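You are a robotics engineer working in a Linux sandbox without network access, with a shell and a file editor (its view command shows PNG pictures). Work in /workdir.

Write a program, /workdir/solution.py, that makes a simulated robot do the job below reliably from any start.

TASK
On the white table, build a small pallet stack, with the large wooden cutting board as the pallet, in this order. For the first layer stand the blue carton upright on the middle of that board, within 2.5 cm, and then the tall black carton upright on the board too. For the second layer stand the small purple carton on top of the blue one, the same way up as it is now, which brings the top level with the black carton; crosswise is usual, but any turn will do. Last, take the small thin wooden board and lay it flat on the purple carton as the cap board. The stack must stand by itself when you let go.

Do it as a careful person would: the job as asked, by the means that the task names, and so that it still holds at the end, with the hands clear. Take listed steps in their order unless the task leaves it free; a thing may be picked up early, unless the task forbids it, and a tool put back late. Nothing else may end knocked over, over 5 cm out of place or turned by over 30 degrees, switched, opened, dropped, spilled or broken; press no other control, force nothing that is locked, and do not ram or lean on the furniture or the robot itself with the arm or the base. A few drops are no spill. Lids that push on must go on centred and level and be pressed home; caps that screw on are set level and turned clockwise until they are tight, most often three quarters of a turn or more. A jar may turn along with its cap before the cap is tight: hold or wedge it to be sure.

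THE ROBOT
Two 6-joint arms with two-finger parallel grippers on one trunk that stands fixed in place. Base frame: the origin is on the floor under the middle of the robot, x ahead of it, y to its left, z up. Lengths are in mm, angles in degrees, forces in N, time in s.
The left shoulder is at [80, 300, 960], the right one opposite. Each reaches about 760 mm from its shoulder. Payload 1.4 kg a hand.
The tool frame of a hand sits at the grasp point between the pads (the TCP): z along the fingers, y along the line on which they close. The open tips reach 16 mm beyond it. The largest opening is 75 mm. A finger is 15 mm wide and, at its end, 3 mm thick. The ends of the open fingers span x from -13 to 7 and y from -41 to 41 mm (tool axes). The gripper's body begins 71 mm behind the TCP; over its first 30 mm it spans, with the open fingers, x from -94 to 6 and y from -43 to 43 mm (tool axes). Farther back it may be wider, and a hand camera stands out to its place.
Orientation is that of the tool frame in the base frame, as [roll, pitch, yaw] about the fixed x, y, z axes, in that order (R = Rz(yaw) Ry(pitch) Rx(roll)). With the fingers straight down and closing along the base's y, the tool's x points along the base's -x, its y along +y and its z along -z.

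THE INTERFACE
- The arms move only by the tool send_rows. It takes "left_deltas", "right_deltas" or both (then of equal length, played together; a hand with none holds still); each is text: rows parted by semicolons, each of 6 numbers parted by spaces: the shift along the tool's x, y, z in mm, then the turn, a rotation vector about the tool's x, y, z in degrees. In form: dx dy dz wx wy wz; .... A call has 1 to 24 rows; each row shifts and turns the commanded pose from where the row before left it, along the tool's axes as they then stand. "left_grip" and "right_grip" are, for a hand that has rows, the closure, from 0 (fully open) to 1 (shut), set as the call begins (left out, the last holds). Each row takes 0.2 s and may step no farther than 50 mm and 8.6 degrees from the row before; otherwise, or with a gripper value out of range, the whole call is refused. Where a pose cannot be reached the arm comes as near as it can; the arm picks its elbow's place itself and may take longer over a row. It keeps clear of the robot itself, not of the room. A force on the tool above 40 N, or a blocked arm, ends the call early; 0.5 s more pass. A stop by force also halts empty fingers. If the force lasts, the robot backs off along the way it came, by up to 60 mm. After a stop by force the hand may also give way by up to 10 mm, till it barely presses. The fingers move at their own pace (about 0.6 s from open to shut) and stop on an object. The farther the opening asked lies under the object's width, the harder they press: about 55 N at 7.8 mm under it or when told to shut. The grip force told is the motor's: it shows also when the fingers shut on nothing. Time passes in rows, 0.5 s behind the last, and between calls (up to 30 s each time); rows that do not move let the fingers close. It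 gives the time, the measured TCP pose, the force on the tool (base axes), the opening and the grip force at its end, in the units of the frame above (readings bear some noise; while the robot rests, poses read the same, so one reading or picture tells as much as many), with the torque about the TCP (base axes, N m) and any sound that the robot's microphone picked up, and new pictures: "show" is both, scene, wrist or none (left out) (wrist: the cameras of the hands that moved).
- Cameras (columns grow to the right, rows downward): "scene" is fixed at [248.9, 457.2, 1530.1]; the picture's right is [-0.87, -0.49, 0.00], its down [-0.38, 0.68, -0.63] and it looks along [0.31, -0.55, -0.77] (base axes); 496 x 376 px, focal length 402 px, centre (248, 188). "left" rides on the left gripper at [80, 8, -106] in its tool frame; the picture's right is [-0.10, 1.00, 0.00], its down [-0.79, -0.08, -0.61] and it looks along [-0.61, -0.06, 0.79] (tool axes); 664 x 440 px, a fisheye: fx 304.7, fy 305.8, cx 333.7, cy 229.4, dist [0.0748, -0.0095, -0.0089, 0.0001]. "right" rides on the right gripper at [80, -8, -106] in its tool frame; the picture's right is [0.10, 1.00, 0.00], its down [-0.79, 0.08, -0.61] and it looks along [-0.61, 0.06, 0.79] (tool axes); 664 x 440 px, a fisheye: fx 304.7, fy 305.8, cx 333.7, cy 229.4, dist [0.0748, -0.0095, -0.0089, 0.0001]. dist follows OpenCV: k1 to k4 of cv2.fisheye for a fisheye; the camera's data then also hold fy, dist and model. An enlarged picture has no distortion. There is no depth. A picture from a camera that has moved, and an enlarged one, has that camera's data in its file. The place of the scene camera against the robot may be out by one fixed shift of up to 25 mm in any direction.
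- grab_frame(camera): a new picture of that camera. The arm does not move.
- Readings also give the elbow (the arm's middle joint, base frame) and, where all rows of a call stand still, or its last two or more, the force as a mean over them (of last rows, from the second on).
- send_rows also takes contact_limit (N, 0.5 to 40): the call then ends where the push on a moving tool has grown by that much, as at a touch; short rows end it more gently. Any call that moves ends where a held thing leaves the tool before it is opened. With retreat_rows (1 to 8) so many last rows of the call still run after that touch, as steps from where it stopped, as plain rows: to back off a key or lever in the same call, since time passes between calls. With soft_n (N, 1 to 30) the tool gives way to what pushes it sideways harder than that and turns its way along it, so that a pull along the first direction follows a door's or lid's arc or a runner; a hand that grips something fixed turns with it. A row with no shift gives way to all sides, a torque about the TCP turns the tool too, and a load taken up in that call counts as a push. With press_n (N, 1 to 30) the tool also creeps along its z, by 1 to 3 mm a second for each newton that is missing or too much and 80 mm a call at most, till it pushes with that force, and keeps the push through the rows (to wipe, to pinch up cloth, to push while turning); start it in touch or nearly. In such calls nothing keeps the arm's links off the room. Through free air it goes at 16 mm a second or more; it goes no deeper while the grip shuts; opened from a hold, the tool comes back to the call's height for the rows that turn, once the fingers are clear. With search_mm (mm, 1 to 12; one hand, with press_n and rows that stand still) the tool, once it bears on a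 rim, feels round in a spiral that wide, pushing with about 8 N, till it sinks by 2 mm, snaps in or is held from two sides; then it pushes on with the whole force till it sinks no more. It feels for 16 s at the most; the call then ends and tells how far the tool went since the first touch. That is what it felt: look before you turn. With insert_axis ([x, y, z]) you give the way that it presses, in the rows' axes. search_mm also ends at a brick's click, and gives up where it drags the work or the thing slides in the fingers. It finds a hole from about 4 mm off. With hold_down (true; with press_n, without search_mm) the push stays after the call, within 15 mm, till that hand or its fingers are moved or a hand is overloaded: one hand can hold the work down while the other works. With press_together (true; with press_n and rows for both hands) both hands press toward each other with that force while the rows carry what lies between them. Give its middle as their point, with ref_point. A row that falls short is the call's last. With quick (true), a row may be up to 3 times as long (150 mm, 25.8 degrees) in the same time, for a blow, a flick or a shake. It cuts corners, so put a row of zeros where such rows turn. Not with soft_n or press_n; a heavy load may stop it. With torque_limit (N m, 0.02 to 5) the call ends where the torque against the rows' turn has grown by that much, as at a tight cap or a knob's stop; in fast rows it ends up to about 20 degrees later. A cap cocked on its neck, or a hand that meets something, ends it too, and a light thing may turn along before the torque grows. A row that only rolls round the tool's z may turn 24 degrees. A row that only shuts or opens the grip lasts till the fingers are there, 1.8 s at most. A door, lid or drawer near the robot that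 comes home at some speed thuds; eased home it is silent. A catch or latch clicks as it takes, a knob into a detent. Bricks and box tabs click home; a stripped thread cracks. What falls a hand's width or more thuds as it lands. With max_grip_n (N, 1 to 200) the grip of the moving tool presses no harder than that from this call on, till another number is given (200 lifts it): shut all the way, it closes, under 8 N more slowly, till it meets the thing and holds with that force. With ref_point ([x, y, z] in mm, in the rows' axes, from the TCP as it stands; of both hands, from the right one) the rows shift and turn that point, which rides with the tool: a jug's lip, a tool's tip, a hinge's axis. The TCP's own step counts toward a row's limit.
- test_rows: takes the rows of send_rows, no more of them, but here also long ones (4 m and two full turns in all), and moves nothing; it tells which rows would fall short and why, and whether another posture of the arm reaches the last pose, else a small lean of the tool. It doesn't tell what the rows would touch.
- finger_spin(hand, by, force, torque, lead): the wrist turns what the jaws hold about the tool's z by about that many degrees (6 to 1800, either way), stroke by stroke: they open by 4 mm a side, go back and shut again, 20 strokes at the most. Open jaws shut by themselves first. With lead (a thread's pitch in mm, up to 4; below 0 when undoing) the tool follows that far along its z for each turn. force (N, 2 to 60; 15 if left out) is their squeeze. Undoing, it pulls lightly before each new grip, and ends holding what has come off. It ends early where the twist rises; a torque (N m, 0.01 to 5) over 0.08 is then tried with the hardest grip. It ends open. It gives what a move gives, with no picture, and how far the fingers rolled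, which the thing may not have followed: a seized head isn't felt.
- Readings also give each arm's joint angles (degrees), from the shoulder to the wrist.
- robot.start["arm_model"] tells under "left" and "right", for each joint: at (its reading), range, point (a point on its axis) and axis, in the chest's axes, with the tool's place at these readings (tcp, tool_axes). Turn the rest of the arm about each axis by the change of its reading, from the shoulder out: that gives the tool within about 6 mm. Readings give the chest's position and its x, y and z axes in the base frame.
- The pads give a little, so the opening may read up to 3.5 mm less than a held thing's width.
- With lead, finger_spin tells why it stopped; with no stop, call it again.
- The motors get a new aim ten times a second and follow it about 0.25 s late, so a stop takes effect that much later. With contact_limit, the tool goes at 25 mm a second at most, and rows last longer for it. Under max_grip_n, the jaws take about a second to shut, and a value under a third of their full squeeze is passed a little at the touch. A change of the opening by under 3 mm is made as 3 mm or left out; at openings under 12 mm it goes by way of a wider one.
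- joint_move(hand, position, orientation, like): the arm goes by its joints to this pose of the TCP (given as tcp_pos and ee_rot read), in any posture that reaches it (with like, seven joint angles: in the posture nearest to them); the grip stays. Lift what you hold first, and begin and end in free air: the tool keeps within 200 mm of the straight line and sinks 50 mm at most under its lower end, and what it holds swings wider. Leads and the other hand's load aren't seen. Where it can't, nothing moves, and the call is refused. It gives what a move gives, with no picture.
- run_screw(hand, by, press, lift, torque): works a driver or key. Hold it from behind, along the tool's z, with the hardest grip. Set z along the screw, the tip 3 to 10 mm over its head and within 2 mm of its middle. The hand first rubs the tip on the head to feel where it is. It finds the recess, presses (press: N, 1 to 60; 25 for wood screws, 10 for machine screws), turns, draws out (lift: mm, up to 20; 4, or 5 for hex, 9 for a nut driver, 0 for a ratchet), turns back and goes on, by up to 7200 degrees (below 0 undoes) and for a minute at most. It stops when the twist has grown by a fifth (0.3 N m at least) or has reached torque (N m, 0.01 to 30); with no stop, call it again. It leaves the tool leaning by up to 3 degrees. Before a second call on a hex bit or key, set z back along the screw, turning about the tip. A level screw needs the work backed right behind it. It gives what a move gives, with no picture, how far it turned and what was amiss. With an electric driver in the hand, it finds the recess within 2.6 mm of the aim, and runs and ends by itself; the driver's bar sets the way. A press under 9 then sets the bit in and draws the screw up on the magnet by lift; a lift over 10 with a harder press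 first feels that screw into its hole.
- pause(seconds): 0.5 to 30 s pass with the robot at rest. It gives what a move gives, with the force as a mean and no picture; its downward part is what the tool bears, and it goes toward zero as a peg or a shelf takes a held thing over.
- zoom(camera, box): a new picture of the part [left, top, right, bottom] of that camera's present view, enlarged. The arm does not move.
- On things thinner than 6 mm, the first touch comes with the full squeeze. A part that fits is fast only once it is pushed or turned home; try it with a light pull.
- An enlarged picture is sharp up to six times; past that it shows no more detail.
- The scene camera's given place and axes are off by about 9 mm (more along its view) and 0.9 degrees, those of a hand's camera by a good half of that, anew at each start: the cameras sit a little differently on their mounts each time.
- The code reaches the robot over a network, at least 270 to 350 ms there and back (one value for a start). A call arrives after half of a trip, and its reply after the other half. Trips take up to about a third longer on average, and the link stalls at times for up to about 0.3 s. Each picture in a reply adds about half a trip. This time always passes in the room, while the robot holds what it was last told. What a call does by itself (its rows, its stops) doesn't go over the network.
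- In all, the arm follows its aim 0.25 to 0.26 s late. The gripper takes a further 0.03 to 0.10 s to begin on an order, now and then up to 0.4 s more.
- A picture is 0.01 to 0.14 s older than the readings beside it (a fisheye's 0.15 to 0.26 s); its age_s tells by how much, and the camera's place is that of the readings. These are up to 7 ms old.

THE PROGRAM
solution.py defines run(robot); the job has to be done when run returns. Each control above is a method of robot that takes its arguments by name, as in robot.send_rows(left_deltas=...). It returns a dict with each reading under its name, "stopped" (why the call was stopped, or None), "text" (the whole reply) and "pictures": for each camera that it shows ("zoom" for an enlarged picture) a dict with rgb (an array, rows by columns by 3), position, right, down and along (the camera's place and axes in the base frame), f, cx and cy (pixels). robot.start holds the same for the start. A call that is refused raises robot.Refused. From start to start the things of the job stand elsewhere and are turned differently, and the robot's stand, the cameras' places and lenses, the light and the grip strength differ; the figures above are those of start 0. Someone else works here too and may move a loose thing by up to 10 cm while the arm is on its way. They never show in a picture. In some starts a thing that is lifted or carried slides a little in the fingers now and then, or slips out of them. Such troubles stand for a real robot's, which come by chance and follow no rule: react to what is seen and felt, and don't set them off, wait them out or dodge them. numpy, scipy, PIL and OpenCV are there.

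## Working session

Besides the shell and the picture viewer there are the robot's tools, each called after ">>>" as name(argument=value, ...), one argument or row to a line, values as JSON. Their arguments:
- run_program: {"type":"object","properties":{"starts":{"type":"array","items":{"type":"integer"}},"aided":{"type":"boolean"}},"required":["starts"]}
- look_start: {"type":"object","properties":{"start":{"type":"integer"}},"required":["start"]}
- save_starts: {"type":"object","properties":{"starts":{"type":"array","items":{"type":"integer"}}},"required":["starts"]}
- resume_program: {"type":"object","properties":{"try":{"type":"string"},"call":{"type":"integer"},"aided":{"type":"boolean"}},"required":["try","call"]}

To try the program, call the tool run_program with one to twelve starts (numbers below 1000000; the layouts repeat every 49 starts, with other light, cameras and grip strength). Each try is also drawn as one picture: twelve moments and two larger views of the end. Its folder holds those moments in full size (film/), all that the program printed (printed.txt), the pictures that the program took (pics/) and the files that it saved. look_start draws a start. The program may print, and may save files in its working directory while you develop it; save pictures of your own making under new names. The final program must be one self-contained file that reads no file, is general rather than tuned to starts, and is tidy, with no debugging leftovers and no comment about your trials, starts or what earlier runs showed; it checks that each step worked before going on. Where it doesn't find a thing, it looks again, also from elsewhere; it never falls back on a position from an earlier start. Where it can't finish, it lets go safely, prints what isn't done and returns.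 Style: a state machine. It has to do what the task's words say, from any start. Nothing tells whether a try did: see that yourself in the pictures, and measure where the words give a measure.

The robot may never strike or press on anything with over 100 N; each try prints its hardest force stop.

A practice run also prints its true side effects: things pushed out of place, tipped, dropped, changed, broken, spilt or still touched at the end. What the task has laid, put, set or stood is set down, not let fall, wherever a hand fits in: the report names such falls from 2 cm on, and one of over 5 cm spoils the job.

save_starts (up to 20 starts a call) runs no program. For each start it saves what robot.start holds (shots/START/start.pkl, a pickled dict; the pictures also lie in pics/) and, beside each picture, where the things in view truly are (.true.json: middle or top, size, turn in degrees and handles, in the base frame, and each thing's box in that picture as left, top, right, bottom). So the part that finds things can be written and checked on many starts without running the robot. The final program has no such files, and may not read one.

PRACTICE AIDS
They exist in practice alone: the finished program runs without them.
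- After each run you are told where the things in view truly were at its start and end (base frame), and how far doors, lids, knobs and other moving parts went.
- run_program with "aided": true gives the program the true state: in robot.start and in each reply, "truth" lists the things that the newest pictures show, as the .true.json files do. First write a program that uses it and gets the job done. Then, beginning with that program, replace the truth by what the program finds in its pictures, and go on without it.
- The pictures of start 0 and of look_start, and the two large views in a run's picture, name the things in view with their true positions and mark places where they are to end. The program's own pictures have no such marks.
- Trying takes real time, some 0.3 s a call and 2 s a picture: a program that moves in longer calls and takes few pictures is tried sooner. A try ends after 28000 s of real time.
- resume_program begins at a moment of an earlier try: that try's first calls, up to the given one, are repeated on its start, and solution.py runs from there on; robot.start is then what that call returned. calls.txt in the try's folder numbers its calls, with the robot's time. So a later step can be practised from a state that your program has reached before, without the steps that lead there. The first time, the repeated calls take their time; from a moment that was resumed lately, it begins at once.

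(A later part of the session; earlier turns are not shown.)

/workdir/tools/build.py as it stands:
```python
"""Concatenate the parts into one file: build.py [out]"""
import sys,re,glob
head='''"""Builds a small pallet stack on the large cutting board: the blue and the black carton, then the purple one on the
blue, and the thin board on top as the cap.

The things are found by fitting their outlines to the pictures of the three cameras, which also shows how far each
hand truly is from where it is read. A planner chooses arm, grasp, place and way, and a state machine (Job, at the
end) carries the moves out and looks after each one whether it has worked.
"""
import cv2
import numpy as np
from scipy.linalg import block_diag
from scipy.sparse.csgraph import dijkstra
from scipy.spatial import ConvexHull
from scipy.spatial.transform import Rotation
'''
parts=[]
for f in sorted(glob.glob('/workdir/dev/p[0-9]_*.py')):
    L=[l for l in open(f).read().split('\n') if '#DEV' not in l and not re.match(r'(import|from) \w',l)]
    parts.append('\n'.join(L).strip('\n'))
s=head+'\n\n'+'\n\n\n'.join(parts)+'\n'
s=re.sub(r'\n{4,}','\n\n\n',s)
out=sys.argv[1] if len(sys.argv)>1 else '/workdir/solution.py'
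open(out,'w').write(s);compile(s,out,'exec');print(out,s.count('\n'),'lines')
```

>>> run_program(
  starts=[7881,7840,7844,7848,7852,7856,7860,7864,7868,7872,7876,7884],
)

```text
start 7881: the program ran to its end; ended at 985 s after 479 calls; force stops 0; side effects: none; picture: runs/039_start7881/film.png
truly, at the start (base frame, mm): descaler box middle [641.0, 188.0, 825.0], turned 0.0 degrees; fruit board top [648.0, -97.0, 774.0], turned -3.0 degrees; clip box middle [630.0, 87.0, 862.0], turned -91.0 degrees; cream charger box middle [555.0, -345.0, 795.0], turned 99.0 degrees; sandwich board middle [670.0, -320.0, 885.0], turned 0.0 degrees; caddy tin middle [670.0, -320.0, 820.0], turned 0.0 degrees; wooden board middle [648.0, -97.0, 767.0], turned -3.0 degrees
truly, at the end (base frame, mm): descaler box middle [649.0, -95.0, 839.0], turned -33.0 degrees; fruit board top [648.0, -97.0, 774.0], turned -3.0 degrees; clip box middle [551.0, -37.0, 876.0], turned -96.0 degrees; cream charger box middle [648.0, -92.0, 938.0], turned -166.0 degrees; sandwich board middle [648.0, -92.0, 978.0], turned 83.0 degrees; bean-to-cup steam wand middle [358.0, -840.0, 1106.0], turned to -0.0 degrees (shut 0.0, open 50.0); caddy tin middle [670.0, -320.0, 820.0], turned 0.0 degrees
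truly, parts that move: bean-to-cup steam wand turns from 0 (shut) to 50 (open) degrees: -0 at the start, -0 to -0 on the way, -0 at the end
The stack is built.

start 7840: the program ran to its end; ended at 876 s after 422 calls; force stops 0; side effects: none; picture: runs/039_start7840/film.png
truly, at the start (base frame, mm): descaler box middle [691.0, 152.0, 825.0], turned 0.0 degrees; fruit board top [617.0, -111.0, 774.0], turned -15.0 degrees; clip box middle [566.0, 94.0, 862.0], turned 142.0 degrees; cream charger box middle [525.0, -297.0, 795.0], turned -170.0 degrees; sandwich board middle [670.0, -320.0, 885.0], turned 0.0 degrees; caddy tin middle [670.0, -320.0, 820.0], turned 0.0 degrees; wooden board middle [617.0, -111.0, 767.0], turned -15.0 degrees
truly, at the end (base frame, mm): descaler box middle [616.0, -113.0, 839.0], turned -16.0 degrees; fruit board top [617.0, -111.0, 774.0], turned -15.0 degrees; clip box middle [537.0, -36.0, 876.0], turned -106.0 degrees; cream charger box middle [615.0, -112.0, 938.0], turned -119.0 degrees; sandwich board middle [617.0, -117.0, 978.0], turned 50.0 degrees; bean-to-cup steam wand middle [358.0, -840.0, 1106.0], turned to -0.0 degrees (shut 0.0, open 50.0)
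truly, parts that move: bean-to-cup steam wand turns from 0 (shut) to 50 (open) degrees: -0 at the start, -0 to -0 on the way, -0 at the end
The stack is built.

start 7844: the program ran to its end; ended at 860 s after 407 calls; force stops 0; side effects: none; picture: runs/039_start7844/film.png
truly, at the start (base frame, mm): descaler box middle [720.0, 200.0, 825.0], turned 0.0 degrees; fruit board top [626.0, -92.0, 774.0], turned -159.0 degrees; clip box middle [506.0, 129.0, 862.0], turned 43.0 degrees; cream charger box middle [463.0, -384.0, 795.0], turned -96.0 degrees; sandwich board middle [620.0, -370.0, 885.0], turned 0.0 degrees; caddy tin middle [620.0, -370.0, 820.0], turned 0.0 degrees; wooden board middle [626.0, -92.0, 767.0], turned -159.0 degrees; menu wedge middle [700.0, 410.0, 665.0], turned -90.0 degrees
truly, at the end (base frame, mm): descaler box middle [623.0, -92.0, 839.0], turned -39.0 degrees; fruit board top [626.0, -92.0, 774.0], turned -159.0 degrees; clip box middle [515.0, -74.0, 876.0], turned -70.0 degrees; cream charger box middle [626.0, -94.0, 938.0], turned -130.0 degrees; sandwich board middle [625.0, -88.0, 978.0], turned 90.0 degrees; caddy tin middle [620.0, -370.0, 820.0], turned 0.0 degrees
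truly, parts that move: bean-to-cup steam wand turns from 0 (shut) to 50 (open) degrees: -0 at the start, -0 to -0 on the way, -0 at the end
The stack is built.

start 7848: the program ran to its end; ended at 992 s after 527 calls; force stops 0; side effects: none; picture: runs/039_start7848/film.png
truly, at the start (base frame, mm): descaler box middle [536.0, 148.0, 825.0], turned 0.0 degrees; fruit board top [584.0, -75.0, 774.0], turned 178.0 degrees; clip box middle [424.0, 194.0, 862.0], turned -14.0 degrees; cream charger box middle [531.0, -315.0, 795.0], turned -105.0 degrees; sandwich board middle [620.0, -370.0, 885.0], turned 0.0 degrees; caddy tin middle [620.0, -370.0, 820.0], turned 0.0 degrees; wooden board middle [584.0, -75.0, 767.0], turned 178.0 degrees; menu wedge middle [700.0, 410.0, 665.0], turned -90.0 degrees
truly, at the end (base frame, mm): descaler box middle [584.0, -78.0, 839.0], turned -1.0 degrees; fruit board top [584.0, -75.0, 774.0], turned 178.0 degrees; clip box middle [489.0, -18.0, 876.0], turned -92.0 degrees; cream charger box middle [585.0, -78.0, 938.0], turned -122.0 degrees; sandwich board middle [587.0, -78.0, 978.0], turned 58.0 degrees; caddy tin middle [620.0, -370.0, 820.0], turned 0.0 degrees
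truly, parts that move: bean-to-cup steam wand turns from 0 (shut) to 50 (open) degrees: -0 at the start, -0 to -0 on the way, -0 at the end
The stack is built.

start 7852: the program ran to its end; ended at 934 s after 442 calls; force stops 0; side effects: none; picture: runs/039_start7852/film.png
truly, at the start (base frame, mm): descaler box middle [630.0, 237.0, 825.0], turned 0.0 degrees; fruit board top [586.0, 20.0, 774.0], turned -179.0 degrees; clip box middle [449.0, 174.0, 862.0], turned -89.0 degrees; cream charger box middle [495.0, -267.0, 795.0], turned -128.0 degrees; sandwich board middle [620.0, -270.0, 885.0], turned 0.0 degrees; caddy tin middle [620.0, -270.0, 820.0], turned 0.0 degrees; wooden board middle [586.0, 20.0, 767.0], turned -179.0 degrees
truly, at the end (base frame, mm): descaler box middle [586.0, 19.0, 839.0], turned 1.0 degrees; fruit board top [586.0, 20.0, 774.0], turned -179.0 degrees; clip box middle [486.0, 72.0, 876.0], turned -86.0 degrees; cream charger box middle [586.0, 20.0, 938.0], turned -119.0 degrees; sandwich board middle [588.0, 20.0, 978.0], turned 91.0 degrees; caddy tin middle [620.0, -270.0, 820.0], turned 0.0 degrees
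truly, parts that move: bean-to-cup steam wand turns from 0 (shut) to 50 (open) degrees: -0 at the start, -0 to -0 on the way, -0 at the end
Interrupted: stopped in row 7 (right hand): the held thing left the tool; the commanded pose is now the measured one
The stack is built.

start 7856: the program ran to its end; ended at 780 s after 372 calls; force stops 0; side effects: none; picture: runs/039_start7856/film.png
truly, at the start (base frame, mm): descaler box middle [696.0, 193.0, 825.0], turned 0.0 degrees; fruit board top [595.0, -59.0, 774.0], turned 86.0 degrees; clip box middle [451.0, 157.0, 862.0], turned -162.0 degrees; cream charger box middle [434.0, -274.0, 795.0], turned 159.0 degrees; sandwich board middle [570.0, -320.0, 885.0], turned 0.0 degrees; caddy tin middle [570.0, -320.0, 820.0], turned 0.0 degrees; wooden board middle [595.0, -59.0, 767.0], turned 86.0 degrees; menu wedge middle [650.0, 460.0, 665.0], turned -90.0 degrees
truly, at the end (base frame, mm): descaler box middle [594.0, -62.0, 839.0], turned -4.0 degrees; fruit board top [595.0, -59.0, 774.0], turned 86.0 degrees; clip box middle [546.0, 44.0, 876.0], turned 177.0 degrees; cream charger box middle [593.0, -60.0, 938.0], turned 177.0 degrees; sandwich board middle [595.0, -61.0, 978.0], turned 18.0 degrees; caddy tin middle [570.0, -320.0, 820.0], turned 0.0 degrees; bean-to-cup steam wand middle [258.0, -840.0, 1106.0], turned to -0.0 degrees (shut 0.0, open 50.0)
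truly, parts that move: bean-to-cup steam wand turns from 0 (shut) to 50 (open) degrees: -0 at the start, -0 to -0 on the way, -0 at the end
The stack is built.

start 7860: the program ran to its end; ended at 728 s after 374 calls; force stops 0; side effects: none; picture: runs/039_start7860/film.png
truly, at the start (base frame, mm): descaler box middle [741.0, 241.0, 825.0], turned 0.0 degrees; fruit board top [676.0, -22.0, 774.0], turned 176.0 degrees; clip box middle [468.0, 174.0, 862.0], turned 42.0 degrees; cream charger box middle [506.0, -308.0, 795.0], turned -19.0 degrees; sandwich board middle [670.0, -320.0, 885.0], turned 0.0 degrees; caddy tin middle [670.0, -320.0, 820.0], turned 0.0 degrees; wooden board middle [676.0, -22.0, 767.0], turned 176.0 degrees
truly, at the end (base frame, mm): descaler box middle [675.0, -23.0, 839.0], turned -4.0 degrees; fruit board top [676.0, -22.0, 774.0], turned 176.0 degrees; clip box middle [586.0, 35.0, 876.0], turned 86.0 degrees; cream charger box middle [673.0, -23.0, 938.0], turned 56.0 degrees; sandwich board middle [673.0, -21.0, 978.0], turned 86.0 degrees; caddy tin middle [670.0, -320.0, 820.0], turned 0.0 degrees
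truly, parts that move: bean-to-cup steam wand turns from 0 (shut) to 50 (open) degrees: -0 at the start, -0 to -0 on the way, -0 at the end
The stack is built.

start 7864: the program ran to its end; ended at 777 s after 373 calls; force stops 0; side effects: none; picture: runs/039_start7864/film.png
truly, at the start (base frame, mm): descaler box middle [597.0, 96.0, 825.0], turned 0.0 degrees; fruit board top [609.0, -121.0, 774.0], turned -168.0 degrees; clip box middle [517.0, 199.0, 862.0], turned 108.0 degrees; cream charger box middle [457.0, -432.0, 795.0], turned -86.0 degrees; sandwich board middle [620.0, -370.0, 885.0], turned 0.0 degrees; caddy tin middle [620.0, -370.0, 820.0], turned 0.0 degrees; wooden board middle [609.0, -121.0, 767.0], turned -168.0 degrees; menu wedge middle [700.0, 410.0, 665.0], turned -90.0 degrees
truly, at the end (base frame, mm): descaler box middle [609.0, -122.0, 839.0], turned -32.0 degrees; fruit board top [609.0, -121.0, 774.0], turned -167.0 degrees; clip box middle [502.0, -92.0, 876.0], turned 102.0 degrees; cream charger box middle [608.0, -122.0, 938.0], turned 58.0 degrees; sandwich board middle [607.0, -119.0, 978.0], turned 88.0 degrees; caddy tin middle [620.0, -370.0, 820.0], turned 0.0 degrees
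truly, parts that move: bean-to-cup steam wand turns from 0 (shut) to 50 (open) degrees: -0 at the start, -0 to -0 on the way, -0 at the end
The stack is built.

start 7868: the program ran to its end; ended at 717 s after 368 calls; force stops 0; side effects: none; picture: runs/039_start7868/film.png
truly, at the start (base frame, mm): descaler box middle [671.0, 87.0, 825.0], turned 0.0 degrees; fruit board top [592.0, -91.0, 774.0], turned 175.0 degrees; clip box middle [462.0, 215.0, 862.0], turned 118.0 degrees; cream charger box middle [452.0, -368.0, 795.0], turned 12.0 degrees; sandwich board middle [620.0, -320.0, 885.0], turned 0.0 degrees; caddy tin middle [620.0, -320.0, 820.0], turned 0.0 degrees; wooden board middle [592.0, -91.0, 767.0], turned 175.0 degrees
truly, at the end (base frame, mm): descaler box middle [590.0, -92.0, 839.0], turned -5.0 degrees; fruit board top [592.0, -91.0, 774.0], turned 175.0 degrees; clip box middle [497.0, -30.0, 876.0], turned 85.0 degrees; cream charger box middle [588.0, -90.0, 938.0], turned 56.0 degrees; sandwich board middle [588.0, -86.0, 978.0], turned 86.0 degrees; caddy tin middle [620.0, -320.0, 820.0], turned 0.0 degrees
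truly, parts that move: bean-to-cup steam wand turns from 0 (shut) to 50 (open) degrees: -0 at the start, -0 to -0 on the way, -0 at the end
The stack is built.

start 7872: the program ran to its end; ended at 876 s after 430 calls; force stops 0; side effects: none; picture: runs/039_start7872/film.png
truly, at the start (base frame, mm): descaler box middle [546.0, 190.0, 825.0], turned 0.0 degrees; fruit board top [594.0, -85.0, 774.0], turned 166.0 degrees; clip box middle [352.0, 177.0, 862.0], turned 23.0 degrees; cream charger box middle [367.0, -372.0, 795.0], turned 63.0 degrees; sandwich board middle [570.0, -320.0, 885.0], turned 0.0 degrees; caddy tin middle [570.0, -320.0, 820.0], turned 0.0 degrees; wooden board middle [594.0, -85.0, 767.0], turned 166.0 degrees; menu wedge middle [650.0, 460.0, 665.0], turned -90.0 degrees
truly, at the end (base frame, mm): descaler box middle [595.0, -85.0, 839.0], turned -14.0 degrees; fruit board top [594.0, -85.0, 774.0], turned 166.0 degrees; clip box middle [513.0, -12.0, 876.0], turned 76.0 degrees; sandwich board middle [594.0, -88.0, 978.0], turned 62.0 degrees; caddy tin middle [570.0, -320.0, 820.0], turned 0.0 degrees; bean-to-cup steam wand middle [258.0, -840.0, 1106.0], turned to -0.0 degrees (shut 0.0, open 50.0)
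truly, parts that move: bean-to-cup steam wand turns from 0 (shut) to 50 (open) degrees: -0 at the start, -0 to -0 on the way, -0 at the end
The stack is built.

start 7876: the program ran to its end; ended at 714 s after 355 calls; force stops 0; side effects: none; picture: runs/039_start7876/film.png
truly, at the start (base frame, mm): descaler box middle [603.0, 120.0, 825.0], turned 0.0 degrees; clip box middle [404.0, 174.0, 862.0], turned 144.0 degrees; cream charger box middle [357.0, -227.0, 795.0], turned 174.0 degrees; sandwich board middle [570.0, -370.0, 885.0], turned 0.0 degrees; caddy tin middle [570.0, -370.0, 820.0], turned 0.0 degrees; wooden board middle [579.0, -68.0, 767.0], turned -8.0 degrees; menu wedge middle [650.0, 410.0, 665.0], turned -90.0 degrees; spare hopper middle [680.0, 570.0, 690.0], turned 0.0 degrees
truly, at the end (base frame, mm): descaler box middle [580.0, -70.0, 839.0], turned -8.0 degrees; fruit board top [579.0, -68.0, 774.0], turned -8.0 degrees; clip box middle [489.0, 0.0, 876.0], turned 82.0 degrees; cream charger box middle [579.0, -69.0, 938.0], turned -126.0 degrees; sandwich board middle [579.0, -69.0, 978.0], turned 53.0 degrees; caddy tin middle [570.0, -370.0, 820.0], turned 0.0 degrees; bean-to-cup steam wand middle [258.0, -890.0, 1106.0], turned to -0.0 degrees (shut 0.0, open 50.0)
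truly, parts that move: bean-to-cup steam wand turns from 0 (shut) to 50 (open) degrees: -0 at the start, -0 to -0 on the way, -0 at the end
The stack is built.

start 7884: the program ran to its end; ended at 987 s after 431 calls; force stops 0; side effects: none; picture: runs/039_start7884/film.png
truly, at the start (base frame, mm): descaler box middle [610.0, 261.0, 825.0], turned 0.0 degrees; fruit board top [530.0, 52.0, 774.0], turned -176.0 degrees; clip box middle [424.0, 265.0, 862.0], turned -99.0 degrees; cream charger box middle [499.0, -128.0, 795.0], turned -27.0 degrees; sandwich board middle [620.0, -270.0, 885.0], turned 0.0 degrees; caddy tin middle [620.0, -270.0, 820.0], turned 0.0 degrees; wooden board middle [530.0, 52.0, 767.0], turned -176.0 degrees; menu wedge middle [700.0, 510.0, 665.0], turned -90.0 degrees
truly, at the end (base frame, mm): descaler box middle [527.0, 51.0, 839.0], turned 4.0 degrees; fruit board top [530.0, 52.0, 774.0], turned -176.0 degrees; clip box middle [426.0, 98.0, 876.0], turned 94.0 degrees; cream charger box middle [526.0, 55.0, 938.0], turned -72.0 degrees; sandwich board middle [524.0, 60.0, 978.0], turned 88.0 degrees; caddy tin middle [620.0, -270.0, 820.0], turned 0.0 degrees
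truly, parts that move: bean-to-cup steam wand turns from 0 (shut) to 50 (open) degrees: -0 at the start, -0 to -0 on the way, -0 at the end
The stack is built.
```

View /workdir/runs/039_start7872/film.png

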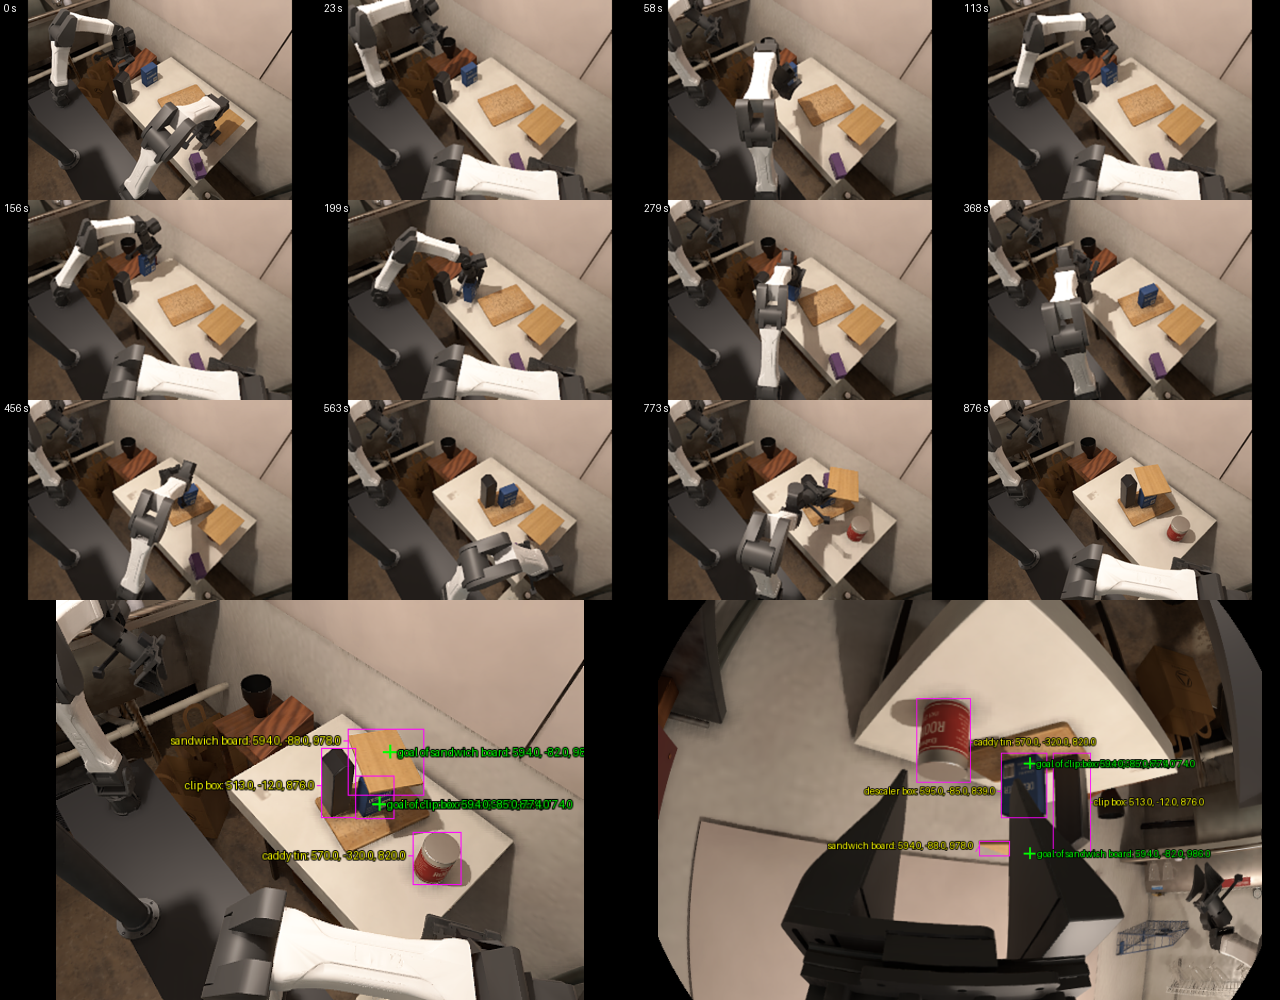

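View /workdir/runs/039_start7852/film.png

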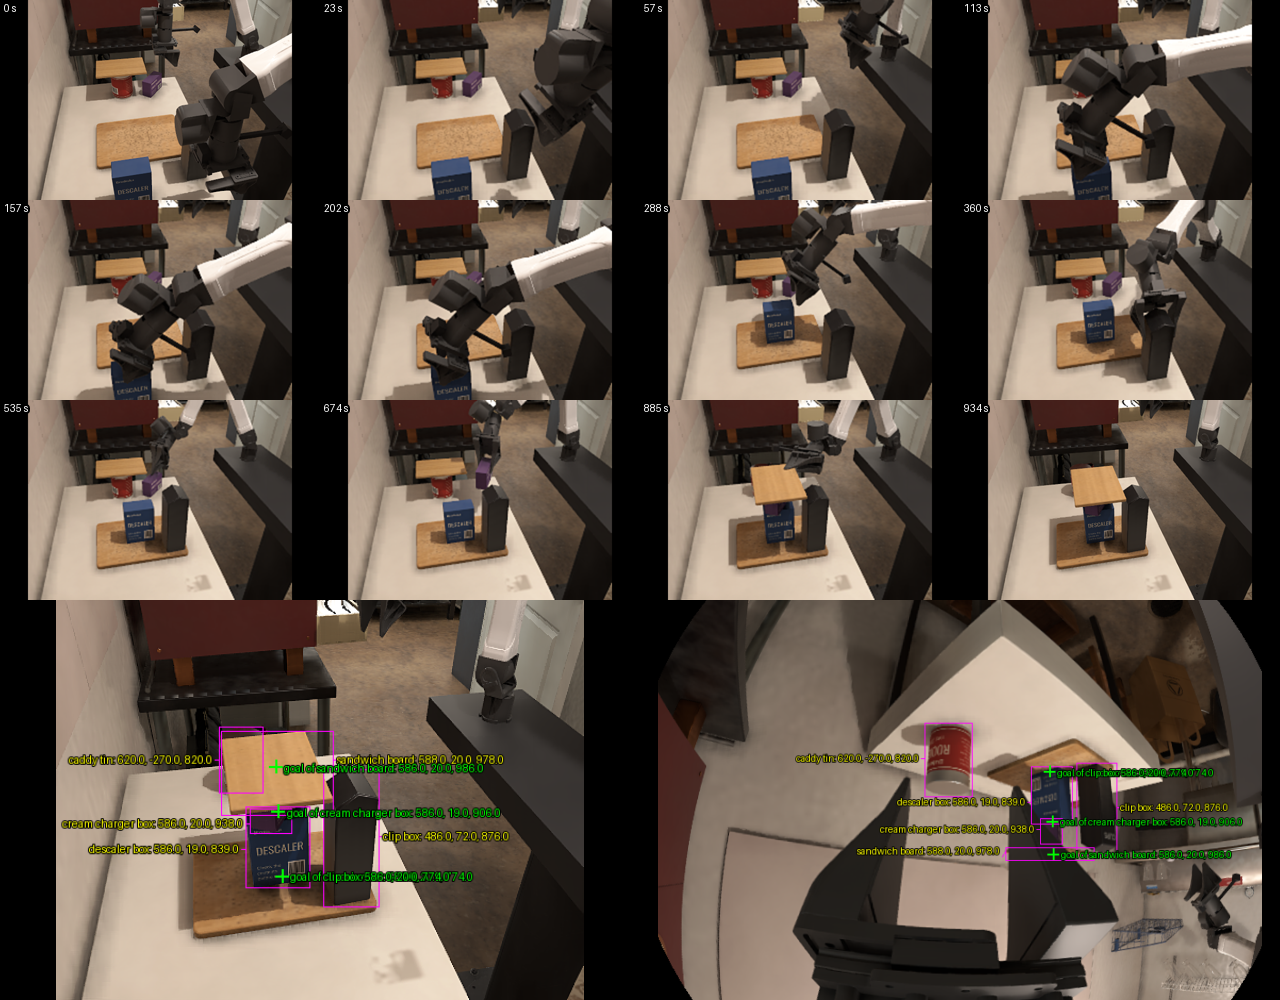

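```bash
cd /workdir; ls runs | tail -14; python3 tools/build.py /tmp/check.py; cmp /tmp/check.py solution.py && echo same; cp solution.py solution_039.bak; ls runs/039_start7852 runs/039_start7852/film; ls runs/039_start7852/pics | wc -l; grep -n -iE 'left the tool|stopped|thud' runs/039_start*/calls.txt | cut -c1-260 | head; head -5 runs/039_start7852/calls.txt | cut -c1-200
```

```text
038_start580
038_start629
039_start7840
039_start7844
039_start7848
039_start7852
039_start7856
039_start7860
039_start7864
039_start7868
039_start7872
039_start7876
039_start7881
039_start7884
/tmp/check.py 2158 lines
same
runs/039_start7852:
calls.txt
film
film.png
pics
printed.txt
solution.py

runs/039_start7852/film:
00_0s.png
01_23s.png
02_57s.png
03_113s.png
04_157s.png
05_202s.png
06_288s.png
07_360s.png
08_535s.png
09_674s.png
10_885s.png
11_934s.png
730
1 2.7 s send_rows
2 5.7 s send_rows
3 8.9 s send_rows
4 11.8 s send_rows
5 14.7 s send_rows
```

```bash
cd /workdir; ls runs/039_start7872/pics | grep png | tail -14; echo; ls runs/039_start7852/pics | grep png | tr '\n' ' ' | cut -c1-600; echo; awk '$2>480 && $2<690' runs/039_start7852/calls.txt | tr '\n' ';' | cut -c1-2600; echo; cat runs/039_start7852/pics/$(ls runs/039_start7852/pics | grep json | sed -n 200p) | head -c 700
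```

```text
462_right.png
463_zoom.png
465_left.png
465_right.png
466_zoom.png
469_left.png
469_right.png
470_zoom.png
472_left.png
472_right.png
473_zoom.png
477_left.png
477_right.png
478_zoom.png

000_left.png 000_right.png 000_scene.png 010_zoom.png 011_left.png 011_right.png 014_left.png 017_left.png 019_left.png 022_left.png 027_right.png 030_right.png 032_right.png 035_right.png 042_left.png 042_right.png 044_zoom.png 046_left.png 046_right.png 047_zoom.png 050_left.png 050_right.png 051_zoom.png 054_left.png 054_right.png 056_zoom.png 059_left.png 059_right.png 060_zoom.png 066_left.png 066_right.png 067_zoom.png 072_left.png 072_right.png 073_zoom.png 078_left.png 078_right.png 079_zoom.png 083_left.png 083_right.png 084_zoom.png 089_left.png 089_right.png 090_zoom.png 093_left.pn

210 481.0 s send_rows;211 482.0 s send_rows;212 482.9 s zoom;213 485.1 s send_rows;214 486.1 s send_rows;215 487.0 s zoom;216 489.1 s send_rows;217 490.1 s send_rows;218 491.0 s zoom;219 493.0 s send_rows;220 494.4 s send_rows;221 495.5 s send_rows;222 496.3 s zoom;223 498.4 s send_rows;224 499.4 s send_rows;225 500.3 s zoom;226 502.6 s send_rows;227 503.6 s send_rows;228 504.5 s zoom;229 506.7 s send_rows;230 508.5 s send_rows;231 509.5 s send_rows;232 510.4 s zoom;233 513.3 s send_rows;234 514.4 s send_rows;235 515.3 s zoom;236 518.6 s send_rows;237 521.4 s send_rows;238 522.4 s send_rows;239 523.3 s zoom;240 526.9 s send_rows;241 528.5 s send_rows;242 530.8 s send_rows;243 533.2 s send_rows;244 534.2 s joint_move;245 535.5 s send_rows;246 537.5 s send_rows;247 538.6 s send_rows;248 539.4 s zoom;249 569.6 s send_rows;250 570.6 s send_rows;251 571.5 s zoom;252 573.8 s send_rows;253 575.2 s send_rows;254 576.3 s send_rows;255 577.1 s zoom;256 579.4 s send_rows;257 580.5 s send_rows;258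 581.4 s zoom;259 583.7 s send_rows;260 584.7 s send_rows;261 585.6 s zoom;262 588.4 s send_rows;263 589.4 s send_rows;264 590.5 s zoom;265 593.3 s send_rows;266 594.4 s send_rows;267 595.2 s zoom;268 597.1 s send_rows;269 599.1 s send_rows;270 600.2 s send_rows;271 601.1 s zoom;272 604.0 s send_rows;273 605.0 s send_rows;274 605.9 s zoom;275 608.0 s send_rows;276 609.7 s send_rows;277 610.7 s send_rows;278 611.6 s zoom;279 614.2 s send_rows;280 615.3 s send_rows;281 616.1 s zoom;282 619.1 s send_rows;283 621.6 s send_rows;284 622.6 s send_rows;285 623.5 s zoom;286 627.1 s send_rows;287 628.7 s send_rows;288 630.5 s send_rows;289 632.7 s send_rows;290 633.8 s send_rows;291 634.7 s zoom;292 647.1 s send_rows;293 648.2 s send_rows;294 649.1 s zoom;295 652.0 s send_rows;296 653.0 s send_rows;297 653.9 s zoom;298 657.6 s send_rows;299 658.6 s send_rows;300 659.5 s zoom;301 663.6 s send_rows;302 664.6 s send_rows;303 665.6 s zoom;304 674.1 s send_rows;305 675.1 s send_rows;306 676.0 s zoom;307 679.8 s send_rows;308 680.8 s send_rows;309 681.7 s zoom;310 685.4 s send_rows;311 686.5 s send_rows;312 687.3 s zoom;

{"position": [634.4, 635.3, 1363.2], "right": [-0.9823, 0.1872, 0.0], "down": [0.1074, 0.5635, -0.8191], "along": [-0.1533, -0.8046, -0.5737], "f": 481.1, "cx": 249.0, "cy": 187.2, "age_s": 0.123}
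```

```bash
cat /tmp/sheet.py
```

```text
import sys,glob,os,cv2,numpy as np
d='/workdir/runs/'+sys.argv[1]+'/pics/'
kinds=sys.argv[2].split(',')
rows=[]
for n in map(int,sys.argv[3:]):
    ims=[]
    for k in kinds:
        fs=sorted((int(os.path.basename(f).split('_')[0]),f) for f in glob.glob(d+'*_%s.png'%k))
        m,f=next((m,f) for m,f in fs if m>=n)
        im=cv2.imread(f);im=cv2.resize(im,(int(im.shape[1]*330/im.shape[0]),330));cv2.putText(im,'%d %s'%(m,k),(5,20),0,0.7,(0,255,0),2);ims.append(im)
    rows.append(np.hstack(ims))
w=max(r.shape[1] for r in rows)
cv2.imwrite('/workdir/view/a.png',np.vstack([np.pad(r,((0,0),(0,w-r.shape[1]),(0,0))) for r in rows]))
```

```bash
cd /workdir; ls runs/039_start7852/pics | grep zoom.png | sed 's/_zoom.png//' | tr '\n' ' '; echo; grep zoom runs/039_start7852/calls.txt | awk '{print NR": "$1" "$2}' | awk '$3>510 && $3<580'; python3 /tmp/sheet.py 039_start7872 left,right,zoom 469 477; cp view/a.png view/b.png
```

```text
010 044 047 051 056 060 067 073 079 084 090 094 098 103 106 111 117 121 124 128 131 135 138 141 145 148 154 157 161 170 173 176 179 183 187 190 195 201 205 208 211 214 219 222 227 231 234 237 240 243 246 250 253 256 260 263 266 271 274 278 288 292 296 299 302 305 308 313 316 320 323 327 334 337 340 343 346 350 353 356 359 362 365 368 373 377 381 386 390 393 396 399 402 405 408 411 414 417 421 425 428 432 438 441 445 448 451 454 457 460 463 467 470 475 478 481 484 492 
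58: 232 510.4
59: 235 515.3
60: 239 523.3
61: 248 539.4
62: 251 571.5
63: 255 577.1
```

View /workdir/view/b.png

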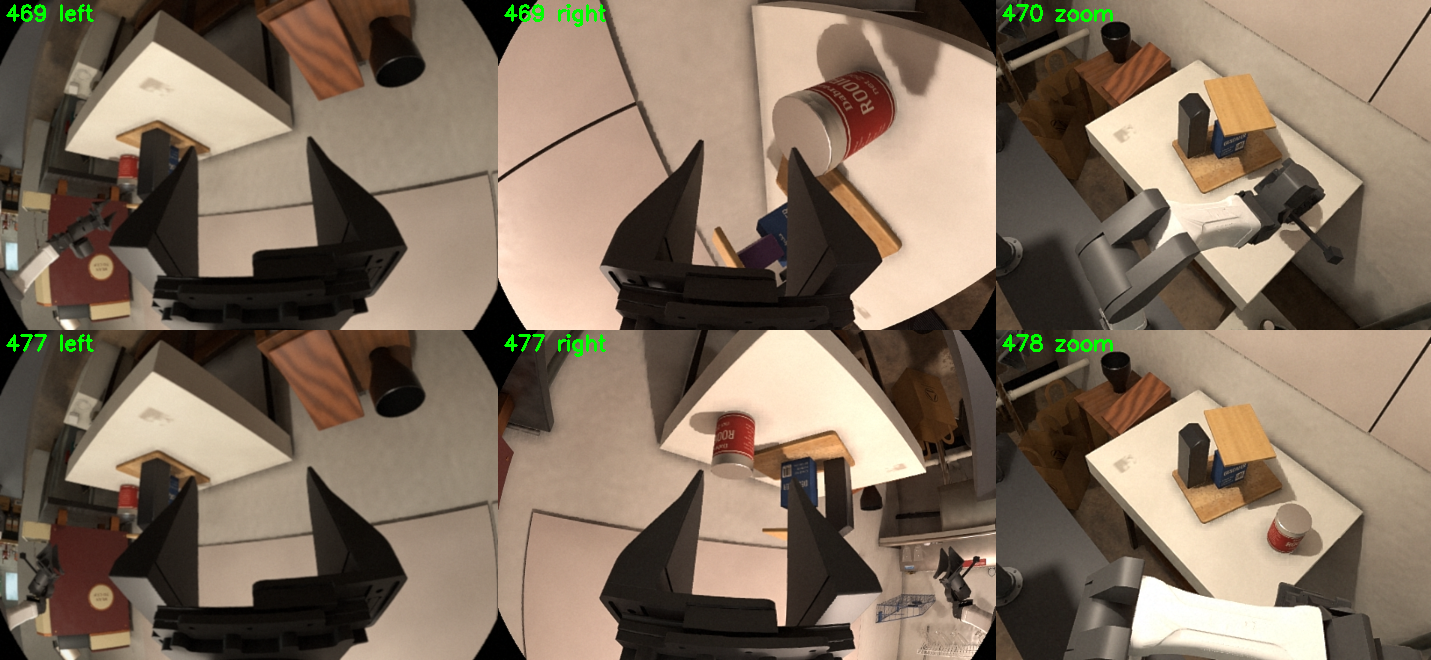

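```bash
cd /workdir; python3 /tmp/sheet.py 039_start7852 right,zoom 275 279 289; for d in runs/039_*; do echo $d $(cat $d/printed.txt | tr '\n' '|' | cut -c1-200); done
```

```text
runs/039_start7840 The stack is built.|
runs/039_start7844 The stack is built.|
runs/039_start7848 The stack is built.|
runs/039_start7852 Interrupted: stopped in row 7 (right hand): the held thing left the tool; the commanded pose is now the measured one|The stack is built.|
runs/039_start7856 The stack is built.|
runs/039_start7860 The stack is built.|
runs/039_start7864 The stack is built.|
runs/039_start7868 The stack is built.|
runs/039_start7872 The stack is built.|
runs/039_start7876 The stack is built.|
runs/039_start7881 The stack is built.|
runs/039_start7884 The stack is built.|
```

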